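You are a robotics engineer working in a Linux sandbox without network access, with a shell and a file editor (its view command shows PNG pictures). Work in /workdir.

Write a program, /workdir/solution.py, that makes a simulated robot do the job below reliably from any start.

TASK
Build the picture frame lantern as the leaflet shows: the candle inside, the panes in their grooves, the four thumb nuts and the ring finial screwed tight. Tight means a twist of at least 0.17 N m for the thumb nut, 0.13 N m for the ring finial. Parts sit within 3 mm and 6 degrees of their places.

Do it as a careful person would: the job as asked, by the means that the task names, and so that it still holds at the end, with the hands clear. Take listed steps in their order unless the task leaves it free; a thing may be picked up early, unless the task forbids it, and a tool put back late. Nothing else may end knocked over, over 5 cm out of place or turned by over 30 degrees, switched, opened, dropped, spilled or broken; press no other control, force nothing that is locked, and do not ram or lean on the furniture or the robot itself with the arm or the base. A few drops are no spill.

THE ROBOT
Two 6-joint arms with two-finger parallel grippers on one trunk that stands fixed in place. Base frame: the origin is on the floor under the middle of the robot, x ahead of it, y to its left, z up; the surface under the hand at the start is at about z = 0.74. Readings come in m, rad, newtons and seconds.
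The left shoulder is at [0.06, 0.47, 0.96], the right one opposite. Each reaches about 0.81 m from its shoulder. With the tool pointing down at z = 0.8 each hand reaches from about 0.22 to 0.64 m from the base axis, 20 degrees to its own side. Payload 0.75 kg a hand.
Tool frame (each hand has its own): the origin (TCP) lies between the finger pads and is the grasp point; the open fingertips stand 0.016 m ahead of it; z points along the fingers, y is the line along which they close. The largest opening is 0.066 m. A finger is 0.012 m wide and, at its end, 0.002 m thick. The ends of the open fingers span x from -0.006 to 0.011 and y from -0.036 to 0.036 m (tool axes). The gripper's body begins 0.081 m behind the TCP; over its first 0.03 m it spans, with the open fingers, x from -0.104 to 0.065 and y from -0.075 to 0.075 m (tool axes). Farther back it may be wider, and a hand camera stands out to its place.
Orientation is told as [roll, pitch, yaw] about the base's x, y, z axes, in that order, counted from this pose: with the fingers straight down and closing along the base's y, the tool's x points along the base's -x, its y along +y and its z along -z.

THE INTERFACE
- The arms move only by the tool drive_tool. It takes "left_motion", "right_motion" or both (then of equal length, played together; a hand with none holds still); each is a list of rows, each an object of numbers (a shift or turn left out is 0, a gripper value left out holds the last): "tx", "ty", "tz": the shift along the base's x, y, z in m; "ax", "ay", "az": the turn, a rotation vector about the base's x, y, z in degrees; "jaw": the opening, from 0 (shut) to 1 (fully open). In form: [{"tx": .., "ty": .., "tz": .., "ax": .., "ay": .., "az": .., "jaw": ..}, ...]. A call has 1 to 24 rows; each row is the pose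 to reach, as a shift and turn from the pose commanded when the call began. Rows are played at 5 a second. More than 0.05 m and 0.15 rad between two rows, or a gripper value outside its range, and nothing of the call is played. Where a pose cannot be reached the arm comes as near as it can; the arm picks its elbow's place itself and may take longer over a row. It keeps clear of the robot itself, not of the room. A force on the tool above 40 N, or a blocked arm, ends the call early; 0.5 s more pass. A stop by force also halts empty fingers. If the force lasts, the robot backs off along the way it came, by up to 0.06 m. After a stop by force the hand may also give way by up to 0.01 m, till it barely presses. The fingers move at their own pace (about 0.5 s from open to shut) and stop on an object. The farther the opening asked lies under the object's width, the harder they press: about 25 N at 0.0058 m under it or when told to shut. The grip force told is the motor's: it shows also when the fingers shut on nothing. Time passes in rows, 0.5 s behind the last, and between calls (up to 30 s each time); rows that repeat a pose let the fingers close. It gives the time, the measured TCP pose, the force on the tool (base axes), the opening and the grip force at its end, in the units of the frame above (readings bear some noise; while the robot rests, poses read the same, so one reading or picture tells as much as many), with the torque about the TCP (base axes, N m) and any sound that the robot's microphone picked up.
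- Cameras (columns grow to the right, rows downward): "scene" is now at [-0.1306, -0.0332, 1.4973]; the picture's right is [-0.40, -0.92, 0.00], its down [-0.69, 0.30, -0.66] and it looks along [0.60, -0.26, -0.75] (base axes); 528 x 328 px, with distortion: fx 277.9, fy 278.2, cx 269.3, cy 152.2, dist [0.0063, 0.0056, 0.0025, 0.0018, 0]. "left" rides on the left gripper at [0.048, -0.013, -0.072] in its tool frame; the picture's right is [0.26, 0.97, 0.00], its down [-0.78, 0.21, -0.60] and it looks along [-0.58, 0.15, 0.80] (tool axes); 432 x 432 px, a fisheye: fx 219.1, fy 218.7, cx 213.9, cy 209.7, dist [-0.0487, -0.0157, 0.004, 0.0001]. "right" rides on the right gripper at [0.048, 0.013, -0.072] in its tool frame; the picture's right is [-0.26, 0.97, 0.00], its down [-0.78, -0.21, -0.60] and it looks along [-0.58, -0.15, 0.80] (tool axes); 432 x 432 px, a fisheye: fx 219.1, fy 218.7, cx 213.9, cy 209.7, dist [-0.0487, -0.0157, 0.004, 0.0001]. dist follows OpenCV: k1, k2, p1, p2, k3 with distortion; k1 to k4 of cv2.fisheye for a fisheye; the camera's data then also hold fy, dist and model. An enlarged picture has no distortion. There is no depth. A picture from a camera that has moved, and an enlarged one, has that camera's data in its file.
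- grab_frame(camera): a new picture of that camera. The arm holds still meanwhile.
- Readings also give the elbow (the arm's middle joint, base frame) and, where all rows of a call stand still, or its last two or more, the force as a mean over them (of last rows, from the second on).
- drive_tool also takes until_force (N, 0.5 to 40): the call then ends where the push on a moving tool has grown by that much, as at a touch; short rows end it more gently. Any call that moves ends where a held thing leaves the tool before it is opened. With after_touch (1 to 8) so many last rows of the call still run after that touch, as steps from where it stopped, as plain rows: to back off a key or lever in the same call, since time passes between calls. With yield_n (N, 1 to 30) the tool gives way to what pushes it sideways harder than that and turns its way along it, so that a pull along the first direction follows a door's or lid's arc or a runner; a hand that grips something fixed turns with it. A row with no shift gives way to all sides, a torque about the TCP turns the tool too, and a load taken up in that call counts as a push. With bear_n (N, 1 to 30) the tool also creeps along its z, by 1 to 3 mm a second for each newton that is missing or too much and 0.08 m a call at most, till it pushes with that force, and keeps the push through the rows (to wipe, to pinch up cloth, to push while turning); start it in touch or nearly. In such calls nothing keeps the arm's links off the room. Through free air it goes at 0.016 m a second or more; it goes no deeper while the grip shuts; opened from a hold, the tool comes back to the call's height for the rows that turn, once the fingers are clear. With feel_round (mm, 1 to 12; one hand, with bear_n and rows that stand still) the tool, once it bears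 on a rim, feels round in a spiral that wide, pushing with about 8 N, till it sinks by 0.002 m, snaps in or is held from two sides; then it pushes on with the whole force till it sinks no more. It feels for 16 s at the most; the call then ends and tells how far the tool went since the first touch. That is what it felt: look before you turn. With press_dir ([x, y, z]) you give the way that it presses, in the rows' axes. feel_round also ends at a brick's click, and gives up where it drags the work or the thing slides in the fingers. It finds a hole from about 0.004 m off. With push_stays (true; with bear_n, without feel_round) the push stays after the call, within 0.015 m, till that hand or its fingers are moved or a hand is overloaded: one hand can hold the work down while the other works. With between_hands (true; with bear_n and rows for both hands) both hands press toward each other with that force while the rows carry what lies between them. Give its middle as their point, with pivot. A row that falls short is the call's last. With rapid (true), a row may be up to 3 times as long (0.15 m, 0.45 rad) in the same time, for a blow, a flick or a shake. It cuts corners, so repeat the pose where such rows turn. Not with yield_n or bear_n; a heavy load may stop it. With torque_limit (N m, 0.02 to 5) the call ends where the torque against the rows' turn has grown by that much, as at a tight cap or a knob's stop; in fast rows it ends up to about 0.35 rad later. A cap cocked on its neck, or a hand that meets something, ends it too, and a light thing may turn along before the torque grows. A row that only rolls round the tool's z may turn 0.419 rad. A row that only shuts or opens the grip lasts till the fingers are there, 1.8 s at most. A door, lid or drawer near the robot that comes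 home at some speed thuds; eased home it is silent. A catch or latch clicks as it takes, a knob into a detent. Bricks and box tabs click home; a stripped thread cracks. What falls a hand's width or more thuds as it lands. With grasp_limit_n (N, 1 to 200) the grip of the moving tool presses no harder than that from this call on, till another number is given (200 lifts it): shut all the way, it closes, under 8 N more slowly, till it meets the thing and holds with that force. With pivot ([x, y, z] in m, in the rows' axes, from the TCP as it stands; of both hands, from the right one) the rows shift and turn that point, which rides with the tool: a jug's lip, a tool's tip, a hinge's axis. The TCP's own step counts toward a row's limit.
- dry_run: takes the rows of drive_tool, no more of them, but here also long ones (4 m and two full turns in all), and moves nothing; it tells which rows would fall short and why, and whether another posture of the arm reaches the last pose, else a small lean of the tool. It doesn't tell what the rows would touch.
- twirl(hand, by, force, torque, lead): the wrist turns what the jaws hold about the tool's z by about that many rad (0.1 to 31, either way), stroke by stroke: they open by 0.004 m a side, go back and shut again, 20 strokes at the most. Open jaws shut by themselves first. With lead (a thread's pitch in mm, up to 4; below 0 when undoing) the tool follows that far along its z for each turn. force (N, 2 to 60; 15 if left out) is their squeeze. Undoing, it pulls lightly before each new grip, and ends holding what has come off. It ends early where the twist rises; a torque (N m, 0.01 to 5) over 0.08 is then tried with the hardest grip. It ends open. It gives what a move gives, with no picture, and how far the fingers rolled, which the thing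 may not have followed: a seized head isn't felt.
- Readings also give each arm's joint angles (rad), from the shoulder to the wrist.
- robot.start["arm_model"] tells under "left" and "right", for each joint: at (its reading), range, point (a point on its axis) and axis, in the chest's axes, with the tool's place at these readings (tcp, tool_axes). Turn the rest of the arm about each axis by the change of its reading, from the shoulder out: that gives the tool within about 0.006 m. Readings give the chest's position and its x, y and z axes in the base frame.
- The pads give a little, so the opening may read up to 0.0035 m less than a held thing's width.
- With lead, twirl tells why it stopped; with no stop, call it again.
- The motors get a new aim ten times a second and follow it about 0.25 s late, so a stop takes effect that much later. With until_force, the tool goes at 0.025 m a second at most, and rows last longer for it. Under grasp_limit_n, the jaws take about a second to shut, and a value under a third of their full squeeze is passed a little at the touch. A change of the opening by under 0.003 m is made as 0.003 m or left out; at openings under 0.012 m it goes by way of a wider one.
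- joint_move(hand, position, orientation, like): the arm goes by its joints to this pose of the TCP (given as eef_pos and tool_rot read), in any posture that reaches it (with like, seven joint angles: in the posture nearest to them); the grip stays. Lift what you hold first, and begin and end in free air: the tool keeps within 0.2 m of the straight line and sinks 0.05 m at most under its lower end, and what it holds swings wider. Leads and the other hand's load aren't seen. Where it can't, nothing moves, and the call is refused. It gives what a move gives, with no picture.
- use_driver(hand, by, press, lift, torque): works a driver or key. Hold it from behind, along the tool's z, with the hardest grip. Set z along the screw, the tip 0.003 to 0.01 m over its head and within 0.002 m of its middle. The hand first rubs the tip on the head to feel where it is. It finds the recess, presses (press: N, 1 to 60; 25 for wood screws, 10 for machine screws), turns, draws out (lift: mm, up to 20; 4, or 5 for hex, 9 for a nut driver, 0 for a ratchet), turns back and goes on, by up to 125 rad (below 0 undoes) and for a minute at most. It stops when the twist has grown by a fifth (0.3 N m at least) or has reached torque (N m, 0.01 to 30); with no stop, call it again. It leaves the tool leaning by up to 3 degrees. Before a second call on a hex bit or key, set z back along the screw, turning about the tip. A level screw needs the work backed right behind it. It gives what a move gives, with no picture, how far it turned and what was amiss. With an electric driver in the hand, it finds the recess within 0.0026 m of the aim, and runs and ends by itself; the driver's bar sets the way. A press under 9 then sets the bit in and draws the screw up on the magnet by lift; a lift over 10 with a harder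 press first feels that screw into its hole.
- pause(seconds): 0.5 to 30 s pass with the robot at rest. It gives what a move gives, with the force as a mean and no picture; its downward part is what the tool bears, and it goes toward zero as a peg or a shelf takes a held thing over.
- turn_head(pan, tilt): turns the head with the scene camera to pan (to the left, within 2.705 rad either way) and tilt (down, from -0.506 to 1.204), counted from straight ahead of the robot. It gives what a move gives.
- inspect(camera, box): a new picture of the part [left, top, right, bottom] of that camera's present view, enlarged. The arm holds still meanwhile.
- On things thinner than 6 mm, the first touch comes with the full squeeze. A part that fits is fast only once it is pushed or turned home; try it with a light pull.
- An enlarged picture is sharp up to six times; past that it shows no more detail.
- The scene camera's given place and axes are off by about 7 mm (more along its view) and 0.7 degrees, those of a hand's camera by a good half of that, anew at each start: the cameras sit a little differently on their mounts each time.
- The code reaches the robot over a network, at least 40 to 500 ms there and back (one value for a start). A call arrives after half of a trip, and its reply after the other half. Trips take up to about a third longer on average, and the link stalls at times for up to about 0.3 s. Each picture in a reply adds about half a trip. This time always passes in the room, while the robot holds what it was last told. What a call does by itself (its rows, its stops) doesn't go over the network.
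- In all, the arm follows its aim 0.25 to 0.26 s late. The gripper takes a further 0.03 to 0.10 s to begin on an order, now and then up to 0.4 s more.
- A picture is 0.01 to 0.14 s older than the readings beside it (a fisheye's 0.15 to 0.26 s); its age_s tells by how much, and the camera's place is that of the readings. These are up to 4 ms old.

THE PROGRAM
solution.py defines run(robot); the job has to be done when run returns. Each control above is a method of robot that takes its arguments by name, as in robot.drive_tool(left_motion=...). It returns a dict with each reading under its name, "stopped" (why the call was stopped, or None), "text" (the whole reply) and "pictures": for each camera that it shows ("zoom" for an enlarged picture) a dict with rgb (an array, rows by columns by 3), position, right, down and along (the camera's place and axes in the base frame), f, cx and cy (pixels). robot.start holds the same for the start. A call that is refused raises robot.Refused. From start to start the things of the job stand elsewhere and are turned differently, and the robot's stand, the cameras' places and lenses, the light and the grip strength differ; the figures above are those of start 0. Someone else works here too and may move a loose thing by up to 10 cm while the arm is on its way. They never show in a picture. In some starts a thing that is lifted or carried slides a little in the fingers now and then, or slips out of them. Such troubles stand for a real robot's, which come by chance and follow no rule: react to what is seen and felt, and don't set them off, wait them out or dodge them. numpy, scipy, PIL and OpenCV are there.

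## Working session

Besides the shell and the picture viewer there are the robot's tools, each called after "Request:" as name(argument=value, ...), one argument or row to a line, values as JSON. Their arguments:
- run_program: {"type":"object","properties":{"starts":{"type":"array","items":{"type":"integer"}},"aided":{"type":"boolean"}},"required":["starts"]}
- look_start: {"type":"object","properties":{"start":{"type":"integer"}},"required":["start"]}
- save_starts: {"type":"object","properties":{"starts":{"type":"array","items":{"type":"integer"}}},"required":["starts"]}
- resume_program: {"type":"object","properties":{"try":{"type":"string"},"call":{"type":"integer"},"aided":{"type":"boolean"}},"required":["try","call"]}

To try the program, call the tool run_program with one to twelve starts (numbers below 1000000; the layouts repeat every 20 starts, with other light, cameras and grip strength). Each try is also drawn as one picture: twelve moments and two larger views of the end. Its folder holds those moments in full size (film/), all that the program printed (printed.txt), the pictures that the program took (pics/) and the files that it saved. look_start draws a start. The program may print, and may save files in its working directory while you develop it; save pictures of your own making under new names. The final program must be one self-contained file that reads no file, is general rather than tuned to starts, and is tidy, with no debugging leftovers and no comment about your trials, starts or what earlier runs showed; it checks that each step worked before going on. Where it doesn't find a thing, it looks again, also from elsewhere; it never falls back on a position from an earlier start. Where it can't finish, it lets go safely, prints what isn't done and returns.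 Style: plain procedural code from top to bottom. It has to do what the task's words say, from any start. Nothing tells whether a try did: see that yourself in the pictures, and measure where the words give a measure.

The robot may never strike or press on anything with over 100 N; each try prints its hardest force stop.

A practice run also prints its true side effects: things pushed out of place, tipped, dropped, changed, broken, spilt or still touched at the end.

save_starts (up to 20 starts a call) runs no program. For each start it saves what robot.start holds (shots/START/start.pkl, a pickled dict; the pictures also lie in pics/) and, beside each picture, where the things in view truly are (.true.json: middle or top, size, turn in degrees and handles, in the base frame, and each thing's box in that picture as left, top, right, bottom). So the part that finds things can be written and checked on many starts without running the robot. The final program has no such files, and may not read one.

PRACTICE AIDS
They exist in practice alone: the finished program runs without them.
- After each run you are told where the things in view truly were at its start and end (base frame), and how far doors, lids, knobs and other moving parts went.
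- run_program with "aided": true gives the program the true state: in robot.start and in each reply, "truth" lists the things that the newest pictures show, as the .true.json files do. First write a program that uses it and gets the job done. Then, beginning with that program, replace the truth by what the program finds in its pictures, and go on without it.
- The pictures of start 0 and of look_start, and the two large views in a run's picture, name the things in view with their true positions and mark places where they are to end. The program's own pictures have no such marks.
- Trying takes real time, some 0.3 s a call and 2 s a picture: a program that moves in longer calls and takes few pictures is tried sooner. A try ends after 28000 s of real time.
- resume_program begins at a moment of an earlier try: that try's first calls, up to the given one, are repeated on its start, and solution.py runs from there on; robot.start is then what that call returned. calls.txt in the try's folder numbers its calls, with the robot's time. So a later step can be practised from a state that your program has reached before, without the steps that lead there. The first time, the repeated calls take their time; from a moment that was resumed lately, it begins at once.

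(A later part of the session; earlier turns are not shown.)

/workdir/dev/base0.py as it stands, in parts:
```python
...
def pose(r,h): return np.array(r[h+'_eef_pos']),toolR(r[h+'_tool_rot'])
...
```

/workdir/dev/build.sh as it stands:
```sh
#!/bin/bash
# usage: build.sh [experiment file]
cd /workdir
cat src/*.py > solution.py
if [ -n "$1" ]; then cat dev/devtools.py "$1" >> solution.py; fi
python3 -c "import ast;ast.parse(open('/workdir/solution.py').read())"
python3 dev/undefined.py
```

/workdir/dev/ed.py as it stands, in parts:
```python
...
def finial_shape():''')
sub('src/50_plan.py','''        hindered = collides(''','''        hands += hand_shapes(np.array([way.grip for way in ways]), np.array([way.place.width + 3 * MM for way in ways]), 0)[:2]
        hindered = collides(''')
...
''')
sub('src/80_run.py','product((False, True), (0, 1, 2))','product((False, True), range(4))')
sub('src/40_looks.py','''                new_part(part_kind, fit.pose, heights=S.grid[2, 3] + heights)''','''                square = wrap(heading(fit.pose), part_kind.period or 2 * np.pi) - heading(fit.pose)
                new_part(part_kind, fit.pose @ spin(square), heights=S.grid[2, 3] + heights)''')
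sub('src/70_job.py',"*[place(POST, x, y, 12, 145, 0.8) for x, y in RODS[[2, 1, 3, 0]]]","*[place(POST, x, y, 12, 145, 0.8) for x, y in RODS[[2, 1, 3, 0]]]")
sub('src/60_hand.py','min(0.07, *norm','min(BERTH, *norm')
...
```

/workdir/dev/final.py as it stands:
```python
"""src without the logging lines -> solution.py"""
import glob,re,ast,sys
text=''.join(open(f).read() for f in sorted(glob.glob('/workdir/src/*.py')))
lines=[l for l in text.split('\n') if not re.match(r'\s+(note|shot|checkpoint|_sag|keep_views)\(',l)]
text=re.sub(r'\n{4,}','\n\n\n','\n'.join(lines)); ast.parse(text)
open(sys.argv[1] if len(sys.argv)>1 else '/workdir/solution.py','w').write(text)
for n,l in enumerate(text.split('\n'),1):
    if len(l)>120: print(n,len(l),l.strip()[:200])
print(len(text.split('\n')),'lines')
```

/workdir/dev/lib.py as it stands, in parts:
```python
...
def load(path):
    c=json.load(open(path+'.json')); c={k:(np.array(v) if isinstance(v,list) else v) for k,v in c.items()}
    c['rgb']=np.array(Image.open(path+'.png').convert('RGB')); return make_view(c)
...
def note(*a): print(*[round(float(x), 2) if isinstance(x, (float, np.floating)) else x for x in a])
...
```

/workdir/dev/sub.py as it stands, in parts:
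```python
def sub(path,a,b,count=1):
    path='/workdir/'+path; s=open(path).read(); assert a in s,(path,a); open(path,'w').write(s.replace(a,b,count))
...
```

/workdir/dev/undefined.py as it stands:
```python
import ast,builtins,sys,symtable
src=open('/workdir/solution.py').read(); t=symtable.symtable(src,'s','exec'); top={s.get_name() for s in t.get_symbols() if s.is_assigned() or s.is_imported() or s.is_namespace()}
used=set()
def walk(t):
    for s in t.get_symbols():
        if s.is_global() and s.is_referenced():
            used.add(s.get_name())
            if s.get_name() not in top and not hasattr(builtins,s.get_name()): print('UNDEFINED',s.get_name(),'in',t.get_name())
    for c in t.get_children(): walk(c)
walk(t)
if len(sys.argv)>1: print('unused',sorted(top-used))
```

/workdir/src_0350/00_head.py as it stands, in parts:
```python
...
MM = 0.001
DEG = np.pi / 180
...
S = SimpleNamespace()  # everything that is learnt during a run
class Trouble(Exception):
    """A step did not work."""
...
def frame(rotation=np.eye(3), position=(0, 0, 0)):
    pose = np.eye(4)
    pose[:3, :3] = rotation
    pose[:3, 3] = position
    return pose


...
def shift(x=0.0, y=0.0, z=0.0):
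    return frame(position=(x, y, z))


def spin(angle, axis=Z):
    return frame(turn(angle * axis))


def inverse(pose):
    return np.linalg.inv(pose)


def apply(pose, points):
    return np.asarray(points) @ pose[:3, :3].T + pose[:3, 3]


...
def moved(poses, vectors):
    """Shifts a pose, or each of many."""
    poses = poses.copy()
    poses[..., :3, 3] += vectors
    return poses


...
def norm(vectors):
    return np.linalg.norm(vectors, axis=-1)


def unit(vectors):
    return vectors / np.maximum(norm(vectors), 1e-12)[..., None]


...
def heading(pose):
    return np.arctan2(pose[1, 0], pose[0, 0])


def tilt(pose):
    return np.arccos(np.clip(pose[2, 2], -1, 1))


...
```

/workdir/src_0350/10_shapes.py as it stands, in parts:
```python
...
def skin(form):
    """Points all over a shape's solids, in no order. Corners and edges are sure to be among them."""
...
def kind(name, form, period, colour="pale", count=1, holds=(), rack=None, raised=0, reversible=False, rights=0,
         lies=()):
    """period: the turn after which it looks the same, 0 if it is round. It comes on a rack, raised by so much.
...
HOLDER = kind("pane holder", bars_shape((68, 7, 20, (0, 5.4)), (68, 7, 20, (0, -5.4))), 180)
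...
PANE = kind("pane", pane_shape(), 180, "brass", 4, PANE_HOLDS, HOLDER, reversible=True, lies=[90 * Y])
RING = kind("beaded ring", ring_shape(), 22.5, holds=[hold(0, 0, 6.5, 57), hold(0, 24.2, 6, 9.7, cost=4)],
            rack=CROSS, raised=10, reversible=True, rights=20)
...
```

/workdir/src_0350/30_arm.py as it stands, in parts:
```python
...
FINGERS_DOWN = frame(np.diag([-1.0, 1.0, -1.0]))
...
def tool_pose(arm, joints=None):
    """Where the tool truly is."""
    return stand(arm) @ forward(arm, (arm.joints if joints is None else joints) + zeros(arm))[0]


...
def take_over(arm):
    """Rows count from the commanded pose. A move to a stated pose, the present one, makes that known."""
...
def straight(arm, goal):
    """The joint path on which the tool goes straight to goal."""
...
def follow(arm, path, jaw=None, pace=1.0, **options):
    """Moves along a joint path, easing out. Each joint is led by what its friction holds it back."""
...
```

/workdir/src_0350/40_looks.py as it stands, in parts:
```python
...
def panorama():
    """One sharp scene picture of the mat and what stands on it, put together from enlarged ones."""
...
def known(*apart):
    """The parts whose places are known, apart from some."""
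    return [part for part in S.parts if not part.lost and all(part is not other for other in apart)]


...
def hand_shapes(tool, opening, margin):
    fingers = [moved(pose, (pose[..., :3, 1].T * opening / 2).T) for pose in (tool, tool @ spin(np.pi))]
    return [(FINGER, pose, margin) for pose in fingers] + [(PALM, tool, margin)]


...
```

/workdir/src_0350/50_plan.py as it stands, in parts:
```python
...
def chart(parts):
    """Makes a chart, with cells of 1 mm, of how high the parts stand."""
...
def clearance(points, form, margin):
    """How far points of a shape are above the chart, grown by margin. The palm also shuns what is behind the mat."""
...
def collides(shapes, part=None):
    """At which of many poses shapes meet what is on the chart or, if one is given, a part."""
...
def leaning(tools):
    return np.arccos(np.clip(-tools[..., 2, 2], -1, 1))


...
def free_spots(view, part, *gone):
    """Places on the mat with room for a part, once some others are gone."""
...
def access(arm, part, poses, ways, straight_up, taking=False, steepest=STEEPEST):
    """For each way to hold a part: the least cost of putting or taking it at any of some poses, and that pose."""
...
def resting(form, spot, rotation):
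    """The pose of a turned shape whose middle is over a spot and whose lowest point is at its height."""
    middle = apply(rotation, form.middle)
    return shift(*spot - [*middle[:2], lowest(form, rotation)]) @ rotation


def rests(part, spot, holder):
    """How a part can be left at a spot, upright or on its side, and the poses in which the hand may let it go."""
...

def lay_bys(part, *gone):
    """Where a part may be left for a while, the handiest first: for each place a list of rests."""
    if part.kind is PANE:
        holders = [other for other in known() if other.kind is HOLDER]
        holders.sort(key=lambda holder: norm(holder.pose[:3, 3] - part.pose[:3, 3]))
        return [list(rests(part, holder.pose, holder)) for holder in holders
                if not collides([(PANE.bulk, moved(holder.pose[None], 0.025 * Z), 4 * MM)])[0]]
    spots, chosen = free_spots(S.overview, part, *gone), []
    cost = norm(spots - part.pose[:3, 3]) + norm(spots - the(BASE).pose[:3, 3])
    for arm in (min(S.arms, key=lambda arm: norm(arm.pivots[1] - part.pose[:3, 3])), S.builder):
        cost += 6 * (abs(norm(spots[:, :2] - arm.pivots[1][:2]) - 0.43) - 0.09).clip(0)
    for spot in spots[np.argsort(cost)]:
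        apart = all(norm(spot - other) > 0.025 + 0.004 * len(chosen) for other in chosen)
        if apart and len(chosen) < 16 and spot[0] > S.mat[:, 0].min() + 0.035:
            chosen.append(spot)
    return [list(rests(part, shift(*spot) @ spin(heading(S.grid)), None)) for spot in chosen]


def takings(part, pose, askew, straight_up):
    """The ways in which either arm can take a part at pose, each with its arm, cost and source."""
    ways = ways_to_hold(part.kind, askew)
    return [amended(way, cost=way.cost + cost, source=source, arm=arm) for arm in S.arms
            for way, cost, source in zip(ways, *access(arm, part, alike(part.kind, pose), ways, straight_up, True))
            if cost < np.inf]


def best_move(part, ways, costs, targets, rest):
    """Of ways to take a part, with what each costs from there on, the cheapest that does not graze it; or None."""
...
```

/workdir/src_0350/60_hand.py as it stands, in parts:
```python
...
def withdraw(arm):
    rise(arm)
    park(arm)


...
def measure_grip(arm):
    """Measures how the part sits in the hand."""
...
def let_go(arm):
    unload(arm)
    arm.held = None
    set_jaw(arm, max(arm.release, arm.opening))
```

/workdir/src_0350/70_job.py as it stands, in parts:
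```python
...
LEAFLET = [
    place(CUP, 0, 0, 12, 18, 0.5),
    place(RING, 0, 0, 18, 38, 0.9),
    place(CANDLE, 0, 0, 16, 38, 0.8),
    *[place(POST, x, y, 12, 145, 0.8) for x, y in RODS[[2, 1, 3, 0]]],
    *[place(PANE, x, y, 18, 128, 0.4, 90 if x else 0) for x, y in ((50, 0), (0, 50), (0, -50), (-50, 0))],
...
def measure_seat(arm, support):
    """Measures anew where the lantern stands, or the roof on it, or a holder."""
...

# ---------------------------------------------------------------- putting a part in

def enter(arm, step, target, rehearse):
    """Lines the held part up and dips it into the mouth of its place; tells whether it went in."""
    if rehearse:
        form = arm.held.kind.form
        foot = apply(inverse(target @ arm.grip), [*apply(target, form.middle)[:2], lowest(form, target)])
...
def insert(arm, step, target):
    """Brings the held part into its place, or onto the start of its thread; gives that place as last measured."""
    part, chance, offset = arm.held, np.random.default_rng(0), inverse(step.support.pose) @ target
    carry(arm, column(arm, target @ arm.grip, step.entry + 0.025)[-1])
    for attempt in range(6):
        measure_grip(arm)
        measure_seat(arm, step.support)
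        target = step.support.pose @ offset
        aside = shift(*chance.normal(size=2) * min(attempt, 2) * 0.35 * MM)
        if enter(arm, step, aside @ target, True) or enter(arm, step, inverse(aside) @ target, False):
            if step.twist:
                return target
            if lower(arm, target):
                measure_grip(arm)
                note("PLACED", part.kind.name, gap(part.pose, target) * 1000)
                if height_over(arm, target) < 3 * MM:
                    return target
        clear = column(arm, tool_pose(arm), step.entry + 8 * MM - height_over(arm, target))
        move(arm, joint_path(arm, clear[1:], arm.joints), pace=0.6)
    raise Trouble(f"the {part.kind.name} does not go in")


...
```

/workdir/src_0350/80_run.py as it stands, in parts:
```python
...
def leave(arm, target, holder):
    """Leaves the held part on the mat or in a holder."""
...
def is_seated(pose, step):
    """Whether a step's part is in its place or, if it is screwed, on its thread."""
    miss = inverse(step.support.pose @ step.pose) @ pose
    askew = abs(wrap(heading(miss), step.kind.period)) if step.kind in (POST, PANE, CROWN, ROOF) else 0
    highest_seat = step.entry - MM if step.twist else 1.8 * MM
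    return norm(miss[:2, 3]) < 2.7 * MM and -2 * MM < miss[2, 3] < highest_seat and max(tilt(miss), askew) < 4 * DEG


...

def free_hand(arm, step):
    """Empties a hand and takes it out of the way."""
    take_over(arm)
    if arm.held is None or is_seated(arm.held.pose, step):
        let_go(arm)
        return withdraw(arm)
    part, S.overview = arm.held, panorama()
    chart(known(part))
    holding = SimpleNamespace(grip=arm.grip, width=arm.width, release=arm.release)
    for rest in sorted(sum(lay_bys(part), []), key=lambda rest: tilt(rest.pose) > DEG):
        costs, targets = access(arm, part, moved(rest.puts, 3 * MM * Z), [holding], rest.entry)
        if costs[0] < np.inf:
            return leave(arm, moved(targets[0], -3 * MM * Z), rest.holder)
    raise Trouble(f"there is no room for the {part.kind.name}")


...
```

```bash
cd /workdir; python3 - <<'E'
import sys; sys.path.insert(0,'dev')
from sub import sub
sub('src/50_plan.py','''def lay_bys(part, *gone):
    """Where a part may be left for a while, the handiest first: for each place a list of rests."""
    if part.kind is PANE:
        holders = [other for other in known() if other.kind is HOLDER]
        holders.sort(key=lambda holder: norm(holder.pose[:3, 3] - part.pose[:3, 3]))
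        return [list(rests(part, holder.pose, holder)) for holder in holders
                if not collides([(PANE.bulk, moved(holder.pose[None], 0.025 * Z), 4 * MM)])[0]]
    spots, chosen = free_spots(S.overview, part, *gone), []
''','''def handy_spots(part, *gone):
    """Some free spots for a part, the handiest first."""
    spots, chosen = free_spots(S.overview, part, *gone), []
''')
sub('src/50_plan.py','''            chosen.append(spot)
    return [list(rests(part, shift(*spot) @ spin(heading(S.grid)), None)) for spot in chosen]
''','''            chosen.append(spot)
    return chosen


def lay_bys(part, *gone):
    """Where a part may be left for a while, the handiest first: for each place a list of rests."""
    if part.kind is not PANE:
        return [list(rests(part, shift(*spot) @ spin(heading(S.grid)), None)) for spot in handy_spots(part, *gone)]
    holders = [other for other in known() if other.kind is HOLDER]
    holders.sort(key=lambda holder: norm(holder.pose[:3, 3] - part.pose[:3, 3]))
    return [list(rests(part, holder.pose, holder)) for holder in holders
            if not collides([(PANE.bulk, moved(holder.pose[None], 0.025 * Z), 4 * MM)])[0]]
''')
sub('src/80_run.py','''def free_hand(arm, step):
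    """Empties a hand and takes it out of the way."""
    take_over(arm)
    if arm.held is None or is_seated(arm.held.pose, step):
        let_go(arm)
        return withdraw(arm)
    part, S.overview = arm.held, panorama()
    chart(known(part))
    holding = SimpleNamespace(grip=arm.grip, width=arm.width, release=arm.release)
    for rest in sorted(sum(lay_bys(part), []), key=lambda rest: tilt(rest.pose) > DEG):
        costs, targets = access(arm, part, moved(rest.puts, 3 * MM * Z), [holding], rest.entry)
        if costs[0] < np.inf:
            return leave(arm, moved(targets[0], -3 * MM * Z), rest.holder)
    raise Trouble(f"there is no room for the {part.kind.name}")
''','''def leave_at_first(arm, options):
    """Leaves the held part at the first of some rests where there is room for the hand."""
    holding = SimpleNamespace(grip=arm.grip, width=arm.width, release=arm.release)
    for rest in options:
        costs, targets = access(arm, arm.held, moved(rest.puts, 3 * MM * Z), [holding], rest.entry, steepest=35 * DEG)
        if costs[0] < np.inf:
            note("LEAVE", arm.held.kind.name, targets[0][:3, 3] * 1000, tilt(targets[0]) / DEG, leaning(targets[0] @ arm.grip) / DEG)
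            return leave(arm, moved(targets[0], -3 * MM * Z), rest.holder)


def put_by(arm):
    """Leaves the held part where it stands or lies steadily."""
    S.overview = panorama()
    leave_at_first(arm, sorted(sum(lay_bys(arm.held), []), key=lambda rest: tilt(rest.pose) > DEG))


def put_as_it_hangs(arm):
    """Leaves the held part on the mat just as it hangs in the upright hand."""
    form, options = arm.held.kind.form, []
    turns = [frame((spin(yaw) @ FINGERS_DOWN @ inverse(arm.grip))[:3, :3]) for yaw in np.arange(0, 360, 45) * DEG]
    for spot in handy_spots(arm.held):
        puts = np.array([resting(form, spot, rotation) for rotation in turns])
        puts = puts[~collides([(form, moved(puts, 7 * MM * Z), 6 * MM)])]
        if len(puts):
            options.append(SimpleNamespace(puts=puts, entry=0.022, holder=None))
    leave_at_first(arm, options)


def sink(arm):
    """Lowers the held part straight down onto whatever is under it."""
    shapes = hand_shapes(tool_pose(arm), arm.opening, MM) + [(arm.held.kind.bulk, arm.held.pose, MM)]
    room = min(clearance(apply(pose, skin(form)), form, margin).min() for form, pose, margin in shapes)
    note("SINK", room * 1000)
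    follow(arm, straight(arm, shift(z=-max(room, 0) - MM) @ tool_pose(arm)), pace=0.4)


def free_hand(arm, step):
    """Empties a hand, in the best way that works, and takes it out of the way."""
    for way_out in (put_by, put_by, put_as_it_hangs, sink):
        take_over(arm)
        if arm.held is None or is_seated(arm.held.pose, step):
            break
        chart(known(arm.held))
        with suppress(Trouble):
            way_out(arm)
    let_go(arm)
    withdraw(arm)
''')
sub('src/70_job.py','''    part, chance, offset = arm.held, np.random.default_rng(0), inverse(step.support.pose) @ target
''','''    part, chance, offset, grip = arm.held, np.random.default_rng(0), inverse(step.support.pose) @ target, arm.grip
''')
sub('src/70_job.py','''        measure_grip(arm)
        measure_seat(arm, step.support)
        target = step.support.pose @ offset
''','''        measure_grip(arm)
        if part.kind.rights > SWING and tilt(inverse(grip) @ arm.grip) > SWING:
            raise Trouble(f"the {part.kind.name} has swung in the hand")
        measure_seat(arm, step.support)
        target = step.support.pose @ offset
''')
sub('src/70_job.py','''# ---------------------------------------------------------------- putting a part in

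''','''# ---------------------------------------------------------------- putting a part in

SWING = 15 * DEG  # a part that rights itself is put down and taken anew if it has swung farther than this in the hand


''')
E
grep -n -A4 "^def tilt" src/00_head.py; cat dev/none.py
cat > dev/swing.py <<'E'


_enter, _state = enter, SimpleNamespace(count=0, mode=0)
def enter(arm, step, target, rehearse):
    if step.kind is RING and _state.count == 0:
        _state.count += 1
        side = unit(tool_pose(arm)[:3, 0] * [1, 1, 0])
        goal = moved(target, side * 0.012)
        _enter(arm, step, goal, True)
        follow(arm, straight(arm, shift(z=step.entry - _state.depth) @ goal @ arm.grip), pace=0.4)
        follow(arm, straight(arm, shift(z=step.entry + 0.012) @ goal @ arm.grip), pace=0.4)
        _state.skip = True
        return False
    if getattr(_state, 'skip', False):
        _state.skip = False
        return False
    return _enter(arm, step, target, rehearse)
_run, _put_by, _hangs = run, put_by, put_as_it_hangs
def run(robot):
    global put_by, put_as_it_hangs
    del LEAFLET[2:]
    import json
    mode = int(open('/workdir/dev/mode.txt').read()) if False else MODES[int(abs(robot.start['left_eef_pos'][0]) * 1e4) % len(MODES)]
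    _state.depth = [0.012, 0.02, 0.02, 0.02][mode]
    if mode >= 2: put_by = lambda arm: setattr(S, 'overview', panorama())
    if mode >= 3: put_as_it_hangs = lambda arm: None
    print('mode', mode)
    _run(robot)
MODES = [0, 1, 2]
E
sed -i "s/int(open('\/workdir\/dev\/mode.txt').read()) if False else //" dev/swing.py
bash dev/build.sh dev/swing.py; python3 - <<'E'
import pickle,glob
for f in sorted(glob.glob('/workdir/runs/05[24]*/start.pkl')):
    print(f, int(abs(pickle.load(open(f,'rb'))['left_eef_pos'][0])*1e4)%3)
E
```

```text
100:def tilt(pose):
101-    return np.arccos(np.clip(pose[2, 2], -1, 1))
102-
103-
104-def upright(pose):

/workdir/runs/052_start100/start.pkl 2
/workdir/runs/052_start93/start.pkl 2
/workdir/runs/052_start94/start.pkl 1
/workdir/runs/052_start95/start.pkl 0
/workdir/runs/052_start96/start.pkl 2
/workdir/runs/052_start97/start.pkl 2
/workdir/runs/052_start98/start.pkl 2
/workdir/runs/052_start99/start.pkl 1
/workdir/runs/054_start102/start.pkl 2
/workdir/runs/054_start108/start.pkl 1
```

Request:
run_program(
  starts=[95,94,93],
)

```text
start 95: the program ran to its end; ended at 514 s after 295 calls; force stops 0; side effects: none; picture: runs/057_start95/film.png
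truly, at the start (base frame, m): candle cup middle [0.353, 0.108, 0.759], turned -90.0 degrees; beaded ring middle [0.383, 0.008, 0.761], turned -90.0 degrees; unlit candle middle [0.353, 0.188, 0.776], turned -90.0 degrees; grooved post middle [0.368, -0.297, 0.804], turned -90.0 degrees; framed pane middle [0.488, -0.316, 0.8], turned 0.0 degrees; grooved post middle [0.368, -0.357, 0.804], turned -90.0 degrees; framed pane middle [0.488, -0.371, 0.8], turned 0.0 degrees; grooved post middle [0.368, -0.417, 0.804], turned -90.0 degrees; framed pane middle [0.488, -0.426, 0.8], turned 0.0 degrees; grooved post middle [0.368, -0.477, 0.804], turned -90.0 degrees; framed pane middle [0.488, -0.481, 0.8], turned 0.0 degrees; lantern crown plate middle [0.478, 0.158, 0.762], turned -90.0 degrees; lantern roof middle [0.498, 0.008, 0.781], turned -90.0 degrees; round hood middle [0.288, 0.008, 0.752], turned -90.0 degrees; thumb nut middle [0.283, -0.297, 0.754], turned -90.0 degrees; thumb nut middle [0.283, -0.357, 0.754], turned -90.0 degrees
truly, at the end (base frame, m): candle cup middle [0.438, -0.161, 0.771], turned -90.0 degrees; beaded ring middle [0.437, -0.161, 0.769], turned -11.0 degrees; unlit candle middle [0.353, 0.188, 0.776], turned -90.0 degrees; grooved post middle [0.368, -0.297, 0.804], turned -90.0 degrees; framed pane middle [0.488, -0.318, 0.8], turned 0.0 degrees; grooved post middle [0.368, -0.357, 0.804], turned -90.0 degrees; framed pane middle [0.488, -0.373, 0.8], turned 0.0 degrees; grooved post middle [0.368, -0.417, 0.804], turned -90.0 degrees; framed pane middle [0.488, -0.428, 0.8], turned 0.0 degrees; grooved post middle [0.368, -0.477, 0.804], turned -90.0 degrees; framed pane middle [0.488, -0.483, 0.8], turned 0.0 degrees; lantern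 crown plate middle [0.478, 0.158, 0.762], turned -90.0 degrees; lantern roof middle [0.498, 0.008, 0.781], turned -90.0 degrees; round hood middle [0.288, 0.008, 0.752], turned -90.0 degrees; thumb nut middle [0.283, -0.297, 0.754], turned -90.0 degrees; thumb nut middle [0.283, -0.357, 0.754], turned -90.0 degrees
mode 0
Trying again: the beaded ring has swung in the hand
Trying again: the beaded ring is not where it was
The lantern is built.

start 94: the program ran to its end; ended at 434 s after 262 calls; force stops 0; side effects: none; picture: runs/057_start94/film.png
truly, at the start (base frame, m): candle cup middle [0.353, 0.108, 0.759], turned -90.0 degrees; beaded ring middle [0.383, 0.008, 0.761], turned -90.0 degrees; unlit candle middle [0.353, 0.188, 0.776], turned -90.0 degrees; grooved post middle [0.368, -0.297, 0.804], turned -90.0 degrees; framed pane middle [0.488, -0.316, 0.8], turned 0.0 degrees; grooved post middle [0.368, -0.357, 0.804], turned -90.0 degrees; framed pane middle [0.488, -0.371, 0.8], turned 0.0 degrees; grooved post middle [0.368, -0.417, 0.804], turned -90.0 degrees; framed pane middle [0.488, -0.426, 0.8], turned 0.0 degrees; grooved post middle [0.368, -0.477, 0.804], turned -90.0 degrees; framed pane middle [0.488, -0.481, 0.8], turned 0.0 degrees; lantern crown plate middle [0.478, 0.158, 0.762], turned -90.0 degrees; lantern roof middle [0.498, 0.008, 0.781], turned -90.0 degrees; round hood middle [0.288, 0.008, 0.752], turned -90.0 degrees; thumb nut middle [0.283, -0.297, 0.754], turned -90.0 degrees; thumb nut middle [0.283, -0.357, 0.754], turned -90.0 degrees
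truly, at the end (base frame, m): candle cup middle [0.434, -0.166, 0.771], turned -91.0 degrees; beaded ring middle [0.434, -0.165, 0.769], turned 10.0 degrees; unlit candle middle [0.353, 0.188, 0.776], turned -90.0 degrees; grooved post middle [0.368, -0.297, 0.804], turned -90.0 degrees; framed pane middle [0.488, -0.317, 0.8], turned 0.0 degrees; grooved post middle [0.368, -0.357, 0.804], turned -90.0 degrees; framed pane middle [0.488, -0.372, 0.8], turned 0.0 degrees; grooved post middle [0.368, -0.417, 0.804], turned -90.0 degrees; framed pane middle [0.488, -0.427, 0.8], turned 0.0 degrees; grooved post middle [0.368, -0.477, 0.804], turned -90.0 degrees; framed pane middle [0.488, -0.482, 0.8], turned 0.0 degrees; lantern crown plate middle [0.478, 0.158, 0.762], turned -90.0 degrees; lantern roof middle [0.498, 0.008, 0.781], turned -90.0 degrees; round hood middle [0.288, 0.008, 0.752], turned -90.0 degrees; thumb nut middle [0.283, -0.297, 0.754], turned -90.0 degrees; thumb nut middle [0.283, -0.357, 0.754], turned -90.0 degrees
mode 1
Trying again: the beaded ring has swung in the hand
The lantern is built.

start 93: the program ran to its end; ended at 430 s after 268 calls; force stops 0; side effects: none; picture: runs/057_start93/film.png
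truly, at the start (base frame, m): candle cup middle [0.353, 0.108, 0.759], turned -90.0 degrees; beaded ring middle [0.383, 0.008, 0.761], turned -90.0 degrees; unlit candle middle [0.353, 0.188, 0.776], turned -90.0 degrees; grooved post middle [0.368, -0.297, 0.804], turned -90.0 degrees; framed pane middle [0.488, -0.316, 0.8], turned 0.0 degrees; grooved post middle [0.368, -0.357, 0.804], turned -90.0 degrees; framed pane middle [0.488, -0.371, 0.8], turned 0.0 degrees; grooved post middle [0.368, -0.417, 0.804], turned -90.0 degrees; framed pane middle [0.488, -0.426, 0.8], turned 0.0 degrees; grooved post middle [0.368, -0.477, 0.804], turned -90.0 degrees; framed pane middle [0.488, -0.481, 0.8], turned 0.0 degrees; lantern crown plate middle [0.478, 0.158, 0.762], turned -90.0 degrees; lantern roof middle [0.498, 0.008, 0.781], turned -90.0 degrees; round hood middle [0.288, 0.008, 0.752], turned -90.0 degrees; thumb nut middle [0.283, -0.297, 0.754], turned -90.0 degrees; thumb nut middle [0.283, -0.357, 0.754], turned -90.0 degrees
truly, at the end (base frame, m): candle cup middle [0.437, -0.16, 0.771], turned -89.0 degrees; beaded ring middle [0.436, -0.161, 0.769], turned -101.0 degrees; unlit candle middle [0.353, 0.188, 0.776], turned -90.0 degrees; grooved post middle [0.368, -0.297, 0.804], turned -90.0 degrees; framed pane middle [0.488, -0.316, 0.8], turned 0.0 degrees; grooved post middle [0.368, -0.357, 0.804], turned -90.0 degrees; framed pane middle [0.488, -0.371, 0.8], turned 0.0 degrees; grooved post middle [0.368, -0.417, 0.804], turned -90.0 degrees; framed pane middle [0.488, -0.426, 0.8], turned 0.0 degrees; grooved post middle [0.368, -0.477, 0.804], turned -90.0 degrees; framed pane middle [0.488, -0.481, 0.8], turned 0.0 degrees; lantern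 crown plate middle [0.478, 0.158, 0.762], turned -90.0 degrees; lantern roof middle [0.498, 0.008, 0.781], turned -90.0 degrees; round hood middle [0.288, 0.008, 0.752], turned -90.0 degrees; thumb nut middle [0.283, -0.297, 0.754], turned -90.0 degrees; thumb nut middle [0.283, -0.357, 0.754], turned -90.0 degrees
mode 2
Trying again: the beaded ring has swung in the hand
The lantern is built.
```

```bash
cd /workdir; for s in 95 94 93; do echo == $s; grep -E "TROUBLE|LEAVE|SINK|HUNT|CONFIRM|in hand beaded|PLAN beaded|RELAY beaded|PLACED beaded|fit beaded|REPLY" runs/057_start$s/log.txt | cut -c1-200; done; ls runs/057_start95/cp*
```

```text
== 95
[132 264s] PLAN beaded ring right 1.06  [0.  0.  6.5] [ 0.45 -0.17  0.76] yaw 10.75 -0.15 lean 4.99 5.0 tilt 0.08 0.01 open 66.0
[136 269s] fit beaded ring [0.15 0.76] [-0.4  -0.29  0.18  1.41 -1.69 -8.63]
[136 269s] fit beaded ring [0.6  0.56] [-0.    0.2  -0.06  2.27  1.42  7.21]
[144 281s] fit beaded ring [0.61] [-0.    0.01  0.01  0.03 -1.9  -1.58]
[148 287s] in hand beaded ring [0.56 0.46] 179 [ 0.01 -0.01 -0.04  0.43 -1.84  0.28]
[158 298s] in hand beaded ring [0.47 0.46] 194 [   1.83   -0.1     1.52    5.26 -463.17  -15.31]
[158 298s] TROUBLE the beaded ring has swung in the hand
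[169 305s] LEAVE beaded ring [ 342.   -176.    743.37] 0.0 21.72
[174 317s] in hand beaded ring [0.64 0.  ] 148 [-0.16  0.05 -0.39 40.11 30.02 -4.24]
[201 364s] HUNT beaded ring [ 341.38 -176.02  770.37] 0.48 0.8 0.59 [ 341.31 -176.03  750.08] [ 0.  0. -1.]
[215 392s] CONFIRM beaded ring [(np.float64(219.1434329258072), np.float64(-0.9999942294762532)), (np.float64(219.14660496887328), np.float64(0.9999942179058994))] [0.6  0.69 0.73 0.57 0.41] [ 341.73 
[215 392s] PLAN beaded ring right 0.0  [0.  0.  6.5] [ 0.45 -0.17  0.76] yaw 0.01 -0.03 lean 0.0 0.0 tilt 0.0 0.0 open 66.0
[220 399s] fit beaded ring [0.01 0.02] [ 0.34  0.33  0.   -0.12  0.01  4.45]
[220 399s] TROUBLE the beaded ring is not where it was
[246 438s] HUNT beaded ring [ 341.72 -175.87  770.37] 0.5 0.85 0.62 [ 303.74 -251.21  750.26] [-0.01  0.02 -1.  ]
[260 467s] CONFIRM beaded ring [(np.float64(224.8868712248847), np.float64(-0.9999990266289535)), (np.float64(224.94154746370418), np.float64(0.9999990364636714))] [0.67 0.69 0.66 0.56 0.38] [ 304.24 
[260 467s] PLAN beaded ring right 0.25  [0.  0.  6.5] [ 0.45 -0.17  0.76] yaw 47.6 -0.03 lean 0.0 0.0 tilt 0.0 0.0 open 66.0
[264 473s] fit beaded ring [0.65 0.4 ] [-0.17  0.23 -0.04 -1.68  2.94  0.82]
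[270 481s] fit beaded ring [0.66] [-0.2  -0.18 -0.01 -0.92 -0.13 -0.16]
[274 487s] in hand beaded ring [0.66 0.54] 210 [ 0.02 -0.03 -0.07  0.12 -5.34 -0.23]
[282 495s] in hand beaded ring [0.64 0.61] 150 [-0.03 -0.02  0.07 -0.4   0.26 -0.97]
[282 495s] PLACED beaded ring [-0.14  0.6  -0.05  2.23 -1.54  0.99]
[286 498s] fit beaded ring [0.67 0.6 ] [-0.63  0.05  0.07  0.82 -0.77 -1.02]
== 94
[138 265s] PLAN beaded ring right 1.18  [0.  0.  6.5] [ 0.44 -0.17  0.76] yaw 33.51 -1.1 lean 5.02 5.0 tilt 0.02 0.0 open 66.0
[142 270s] fit beaded ring [0.14 0.67] [-0.15  0.11  0.02  2.02  0.26  6.27]
[142 270s] fit beaded ring [0.61 0.58] [0.07 0.1  0.04 1.1  1.85 0.18]
[148 278s] fit beaded ring [0.61] [-0.28 -0.4  -0.01 -1.47 -4.04 -1.33]
[152 283s] in hand beaded ring [0.58 0.48] 184 [  0.09  -0.02  -0.1   -0.63 -11.44  -1.13]
[162 294s] in hand beaded ring [0.55 0.54] 194 [   1.47   -0.1     2.5   -22.57 -491.79  -34.73]
[162 294s] TROUBLE the beaded ring has swung in the hand
[176 300s] LEAVE beaded ring [ 335.44 -173.4   747.85] 0.0 24.08
[181 313s] in hand beaded ring [0.65 0.  ] 147 [-0.01  0.04  0.09 31.95 10.85 -1.3 ]
[212 361s] HUNT beaded ring [ 336.64 -172.11  774.85] 0.48 0.86 0.59 [ 336.78 -172.19  744.41] [0. 0. 1.]
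[226 388s] CONFIRM beaded ring [(np.float64(227.0432433171845), np.float64(0.9999959691408193)), (np.float64(227.033685009712), np.float64(-0.999995989556316))] [0.6  0.71 0.69 0.58 0.45] [ 337.05 -17
[226 388s] PLAN beaded ring right 0.01  [0.  0.  6.5] [ 0.44 -0.17  0.76] yaw -0.5 -1.09 lean 0.0 0.0 tilt 0.0 0.0 open 66.0
[231 395s] fit beaded ring [0.66 0.54] [ 0.17 -0.   -0.08  0.08 -1.86  0.89]
[237 403s] fit beaded ring [0.66] [-0.46 -0.1  -0.01  1.69 -0.45 -2.64]
[241 408s] in hand beaded ring [0.62 0.52] 209 [ 0.03  0.   -0.07  0.57 -7.41  0.98]
[249 416s] in hand beaded ring [0.6  0.61] 147 [-0.03  0.01  0.15 -0.39 -0.85 -1.8 ]
[249 416s] PLACED beaded ring [ 0.01 -0.66 -0.08 -1.07 -0.45 -1.19]
[253 419s] fit beaded ring [0.64 0.61] [ 0.44 -0.09  0.12  0.46 -0.73 -0.8 ]
== 93
[138 269s] PLAN beaded ring right 1.06  [0.  0.  6.5] [ 0.44 -0.16  0.77] yaw 11.82 0.52 lean 4.99 5.0 tilt 0.02 0.0 open 66.0
[142 274s] fit beaded ring [0.21 0.72] [-0.87 -0.07  0.41  1.38  4.52  0.1 ]
[142 274s] fit beaded ring [0.6 0.6] [ 0.17  0.08 -0.22  1.03  2.07 -1.72]
[147 280s] fit beaded ring [0.57] [ 0.25  0.    0.04  0.71 -3.15  2.63]
[151 285s] in hand beaded ring [0.57 0.52] 191 [ 0.05  0.   -0.09 -0.26 -8.38 -0.39]
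[161 296s] in hand beaded ring [0.34 0.35] 194 [   1.34   -0.07    1.99   -3.49 -369.62  -12.78]
[161 296s] TROUBLE the beaded ring has swung in the hand
[186 309s] LEAVE beaded ring [ 338.15 -163.88  763.77] 16.7 0.0
[190 314s] in hand beaded ring [0.56 0.59] 196 [  -0.1    -0.09    0.09    3.84 -106.48  -47.83]
[219 357s] HUNT beaded ring [ 337.18 -164.22  783.89] 0.46 0.8 0.56 [ 338.4  -165.02  763.39] [-0.01  0.02 -1.  ]
[233 385s] CONFIRM beaded ring [(np.float64(204.2429116462123), np.float64(-0.9999936845548528)), (np.float64(204.2570618953244), np.float64(0.9999936732327114))] [0.61 0.63 0.63 0.59 0.42] [ 338.69 -
[233 385s] PLAN beaded ring right 0.01  [0.  0.  6.5] [ 0.44 -0.16  0.77] yaw -2.27 0.41 lean 0.0 0.0 tilt 0.0 0.0 open 66.0
[238 392s] fit beaded ring [0.65 0.59] [-0.08  0.13 -0.15  2.2   1.9   1.54]
[243 398s] fit beaded ring [0.62] [-0.18 -0.12 -0.01 -1.29 -0.95 -1.43]
[247 403s] in hand beaded ring [0.51 0.57] 212 [  0.65   0.    -0.7    3.15 -14.22 -64.98]
[255 411s] in hand beaded ring [0.48 0.63] 160 [ 0.06  0.05  0.16 -0.04 -5.89 -3.48]
[255 411s] PLACED beaded ring [-1.05 -0.41 -0.15 -3.9  -3.02  0.62]
[259 414s] fit beaded ring [0.56 0.63] [-1.02 -0.57  0.15 -2.8  -2.67 -3.21]
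runs/057_start95/cp_0114_fetched.pkl
runs/057_start95/cp_0132_step1.pkl
runs/057_start95/cp_0144_fetched.pkl
runs/057_start95/cp_0201_hunt.pkl
runs/057_start95/cp_0246_hunt.pkl
runs/057_start95/cp_0270_fetched.pkl
runs/057_start95/cp_0287_step2.pkl
```

```bash
cd /workdir; sed -i 's/^MODES = .*/MODES = [3]/' dev/swing.py; bash dev/build.sh dev/swing.py
```

```text
(no output)
```

Request:
run_program(
  starts=[96],
)

```text
start 96: the program ran to its end; ended at 550 s after 289 calls; force stops 0; side effects: none; picture: runs/058_start96/film.png
truly, at the start (base frame, m): candle cup middle [0.353, 0.108, 0.759], turned -90.0 degrees; beaded ring middle [0.383, 0.008, 0.761], turned -90.0 degrees; unlit candle middle [0.353, 0.188, 0.776], turned -90.0 degrees; grooved post middle [0.368, -0.297, 0.804], turned -90.0 degrees; framed pane middle [0.488, -0.316, 0.8], turned 0.0 degrees; grooved post middle [0.368, -0.357, 0.804], turned -90.0 degrees; framed pane middle [0.488, -0.371, 0.8], turned 0.0 degrees; grooved post middle [0.368, -0.417, 0.804], turned -90.0 degrees; framed pane middle [0.488, -0.426, 0.8], turned 0.0 degrees; grooved post middle [0.368, -0.477, 0.804], turned -90.0 degrees; framed pane middle [0.488, -0.481, 0.8], turned 0.0 degrees; lantern crown plate middle [0.478, 0.158, 0.762], turned -90.0 degrees; lantern roof middle [0.498, 0.008, 0.781], turned -90.0 degrees; round hood middle [0.288, 0.008, 0.752], turned -90.0 degrees; thumb nut middle [0.283, -0.297, 0.754], turned -90.0 degrees; thumb nut middle [0.283, -0.357, 0.754], turned -90.0 degrees
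truly, at the end (base frame, m): candle cup middle [0.435, -0.162, 0.771], turned -90.0 degrees; beaded ring middle [0.435, -0.161, 0.769], turned -147.0 degrees; unlit candle middle [0.353, 0.188, 0.776], turned -90.0 degrees; grooved post middle [0.368, -0.297, 0.804], turned -90.0 degrees; framed pane middle [0.488, -0.318, 0.8], turned 0.0 degrees; grooved post middle [0.368, -0.357, 0.804], turned -90.0 degrees; framed pane middle [0.488, -0.373, 0.8], turned 0.0 degrees; grooved post middle [0.368, -0.417, 0.804], turned -90.0 degrees; framed pane middle [0.488, -0.428, 0.8], turned 0.0 degrees; grooved post middle [0.368, -0.477, 0.804], turned -90.0 degrees; framed pane middle [0.488, -0.483, 0.8], turned 0.0 degrees; lantern crown plate middle [0.478, 0.158, 0.762], turned -90.0 degrees; lantern roof middle [0.498, 0.008, 0.781], turned -90.0 degrees; round hood middle [0.288, 0.008, 0.752], turned -90.0 degrees; thumb nut middle [0.283, -0.297, 0.754], turned -90.0 degrees; thumb nut middle [0.283, -0.357, 0.754], turned -90.0 degrees
mode 3
Trying again: the beaded ring has swung in the hand
The lantern is built.
```

```bash
cd /workdir; grep -E "TROUBLE|LEAVE|SINK|HUNT|PLAN beaded|PLACED beaded|REPLY" runs/058_start96/log.txt | cut -c1-200; python3 dev/final.py; python3 dev/undefined.py u; awk 'length>120' solution.py | wc -l; cp solution.py dev/final_0550.py; cp -r src src_0550; grep -nE "note\(|shot\(|checkpoint|open\(|pickle|truth|MODES" solution.py; diff dev/final_0350.py solution.py
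```

```text
[133 301s] PLAN beaded ring right 1.06  [0.  0.  6.5] [ 0.45 -0.17  0.76] yaw 11.41 0.12 lean 4.95 5.0 tilt 0.06 0.0 open 66.0
[157 338s] TROUBLE the beaded ring has swung in the hand
[183 361s] SINK -48.66
[208 405s] HUNT beaded ring [ 430.21 -171.51  775.63] 0.46 0.61 0.51 [ 432.17 -171.44  776.77] [-0.49 -0.13  0.86]
[252 491s] PLAN beaded ring right 0.0  [0.  0.  6.5] [ 0.45 -0.17  0.76] yaw 0.05 0.03 lean 0.0 0.0 tilt 0.0 0.0 open 66.0
[275 524s] PLACED beaded ring [ 0.4   0.75  0.24 -3.54 -1.32 -8.86]
2460 lines
unused ['run']
0
1419,1425c1419,1420
< def lay_bys(part, *gone):
<     """Where a part may be left for a while, the handiest first: for each place a list of rests."""
<     if part.kind is PANE:
<         holders = [other for other in known() if other.kind is HOLDER]
<         holders.sort(key=lambda holder: norm(holder.pose[:3, 3] - part.pose[:3, 3]))
<         return [list(rests(part, holder.pose, holder)) for holder in holders
<                 if not collides([(PANE.bulk, moved(holder.pose[None], 0.025 * Z), 4 * MM)])[0]]
---
> def handy_spots(part, *gone):
>     """Some free spots for a part, the handiest first."""
1434c1429,1439
<     return [list(rests(part, shift(*spot) @ spin(heading(S.grid)), None)) for spot in chosen]
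---
>     return chosen
> 
> 
> def lay_bys(part, *gone):
>     """Where a part may be left for a while, the handiest first: for each place a list of rests."""
>     if part.kind is not PANE:
>         return [list(rests(part, shift(*spot) @ spin(heading(S.grid)), None)) for spot in handy_spots(part, *gone)]
>     holders = [other for other in known() if other.kind is HOLDER]
>     holders.sort(key=lambda holder: norm(holder.pose[:3, 3] - part.pose[:3, 3]))
>     return [list(rests(part, holder.pose, holder)) for holder in holders
>             if not collides([(PANE.bulk, moved(holder.pose[None], 0.025 * Z), 4 * MM)])[0]]
1878a1884,1886
> SWING = 15 * DEG  # a part that rights itself is put down and taken anew if it has swung farther than this in the hand
> 
> 
1892c1900
<     part, chance, offset = arm.held, np.random.default_rng(0), inverse(step.support.pose) @ target
---
>     part, chance, offset, grip = arm.held, np.random.default_rng(0), inverse(step.support.pose) @ target, arm.grip
1895a1904,1905
>         if part.kind.rights > SWING and tilt(inverse(grip) @ arm.grip) > SWING:
>             raise Trouble(f"the {part.kind.name} has swung in the hand")
2367,2374c2377,2378
< def free_hand(arm, step):
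<     """Empties a hand and takes it out of the way."""
<     take_over(arm)
<     if arm.held is None or is_seated(arm.held.pose, step):
<         let_go(arm)
<         return withdraw(arm)
<     part, S.overview = arm.held, panorama()
<     chart(known(part))
---
> def leave_at_first(arm, options):
>     """Leaves the held part at the first of some rests where there is room for the hand."""
2376,2377c2380,2381
<     for rest in sorted(sum(lay_bys(part), []), key=lambda rest: tilt(rest.pose) > DEG):
<         costs, targets = access(arm, part, moved(rest.puts, 3 * MM * Z), [holding], rest.entry)
---
>     for rest in options:
>         costs, targets = access(arm, arm.held, moved(rest.puts, 3 * MM * Z), [holding], rest.entry, steepest=35 * DEG)
2380c2384,2421
<     raise Trouble(f"there is no room for the {part.kind.name}")
---
> 
> 
> def put_by(arm):
>     """Leaves the held part where it stands or lies steadily."""
>     S.overview = panorama()
>     leave_at_first(arm, sorted(sum(lay_bys(arm.held), []), key=lambda rest: tilt(rest.pose) > DEG))
> 
> 
> def put_as_it_hangs(arm):
>     """Leaves the held part on the mat just as it hangs in the upright hand."""
>     form, options = arm.held.kind.form, []
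>     turns = [frame((spin(yaw) @ FINGERS_DOWN @ inverse(arm.grip))[:3, :3]) for yaw in np.arange(0, 360, 45) * DEG]
>     for spot in handy_spots(arm.held):
>         puts = np.array([resting(form, spot, rotation) for rotation in turns])
>         puts = puts[~collides([(form, moved(puts, 7 * MM * Z), 6 * MM)])]
>         if len(puts):
>             options.append(SimpleNamespace(puts=puts, entry=0.022, holder=None))
>     leave_at_first(arm, options)
> 
> 
> def sink(arm):
>     """Lowers the held part straight down onto whatever is under it."""
>     shapes = hand_shapes(tool_pose(arm), arm.opening, MM) + [(arm.held.kind.bulk, arm.held.pose, MM)]
>     room = min(clearance(apply(pose, skin(form)), form, margin).min() for form, pose, margin in shapes)
>     follow(arm, straight(arm, shift(z=-max(room, 0) - MM) @ tool_pose(arm)), pace=0.4)
> 
> 
> def free_hand(arm, step):
>     """Empties a hand, in the best way that works, and takes it out of the way."""
>     for way_out in (put_by, put_by, put_as_it_hangs, sink):
>         take_over(arm)
>         if arm.held is None or is_seated(arm.held.pose, step):
>             break
>         chart(known(arm.held))
>         with suppress(Trouble):
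>             way_out(arm)
>     let_go(arm)
>     withdraw(arm)
```

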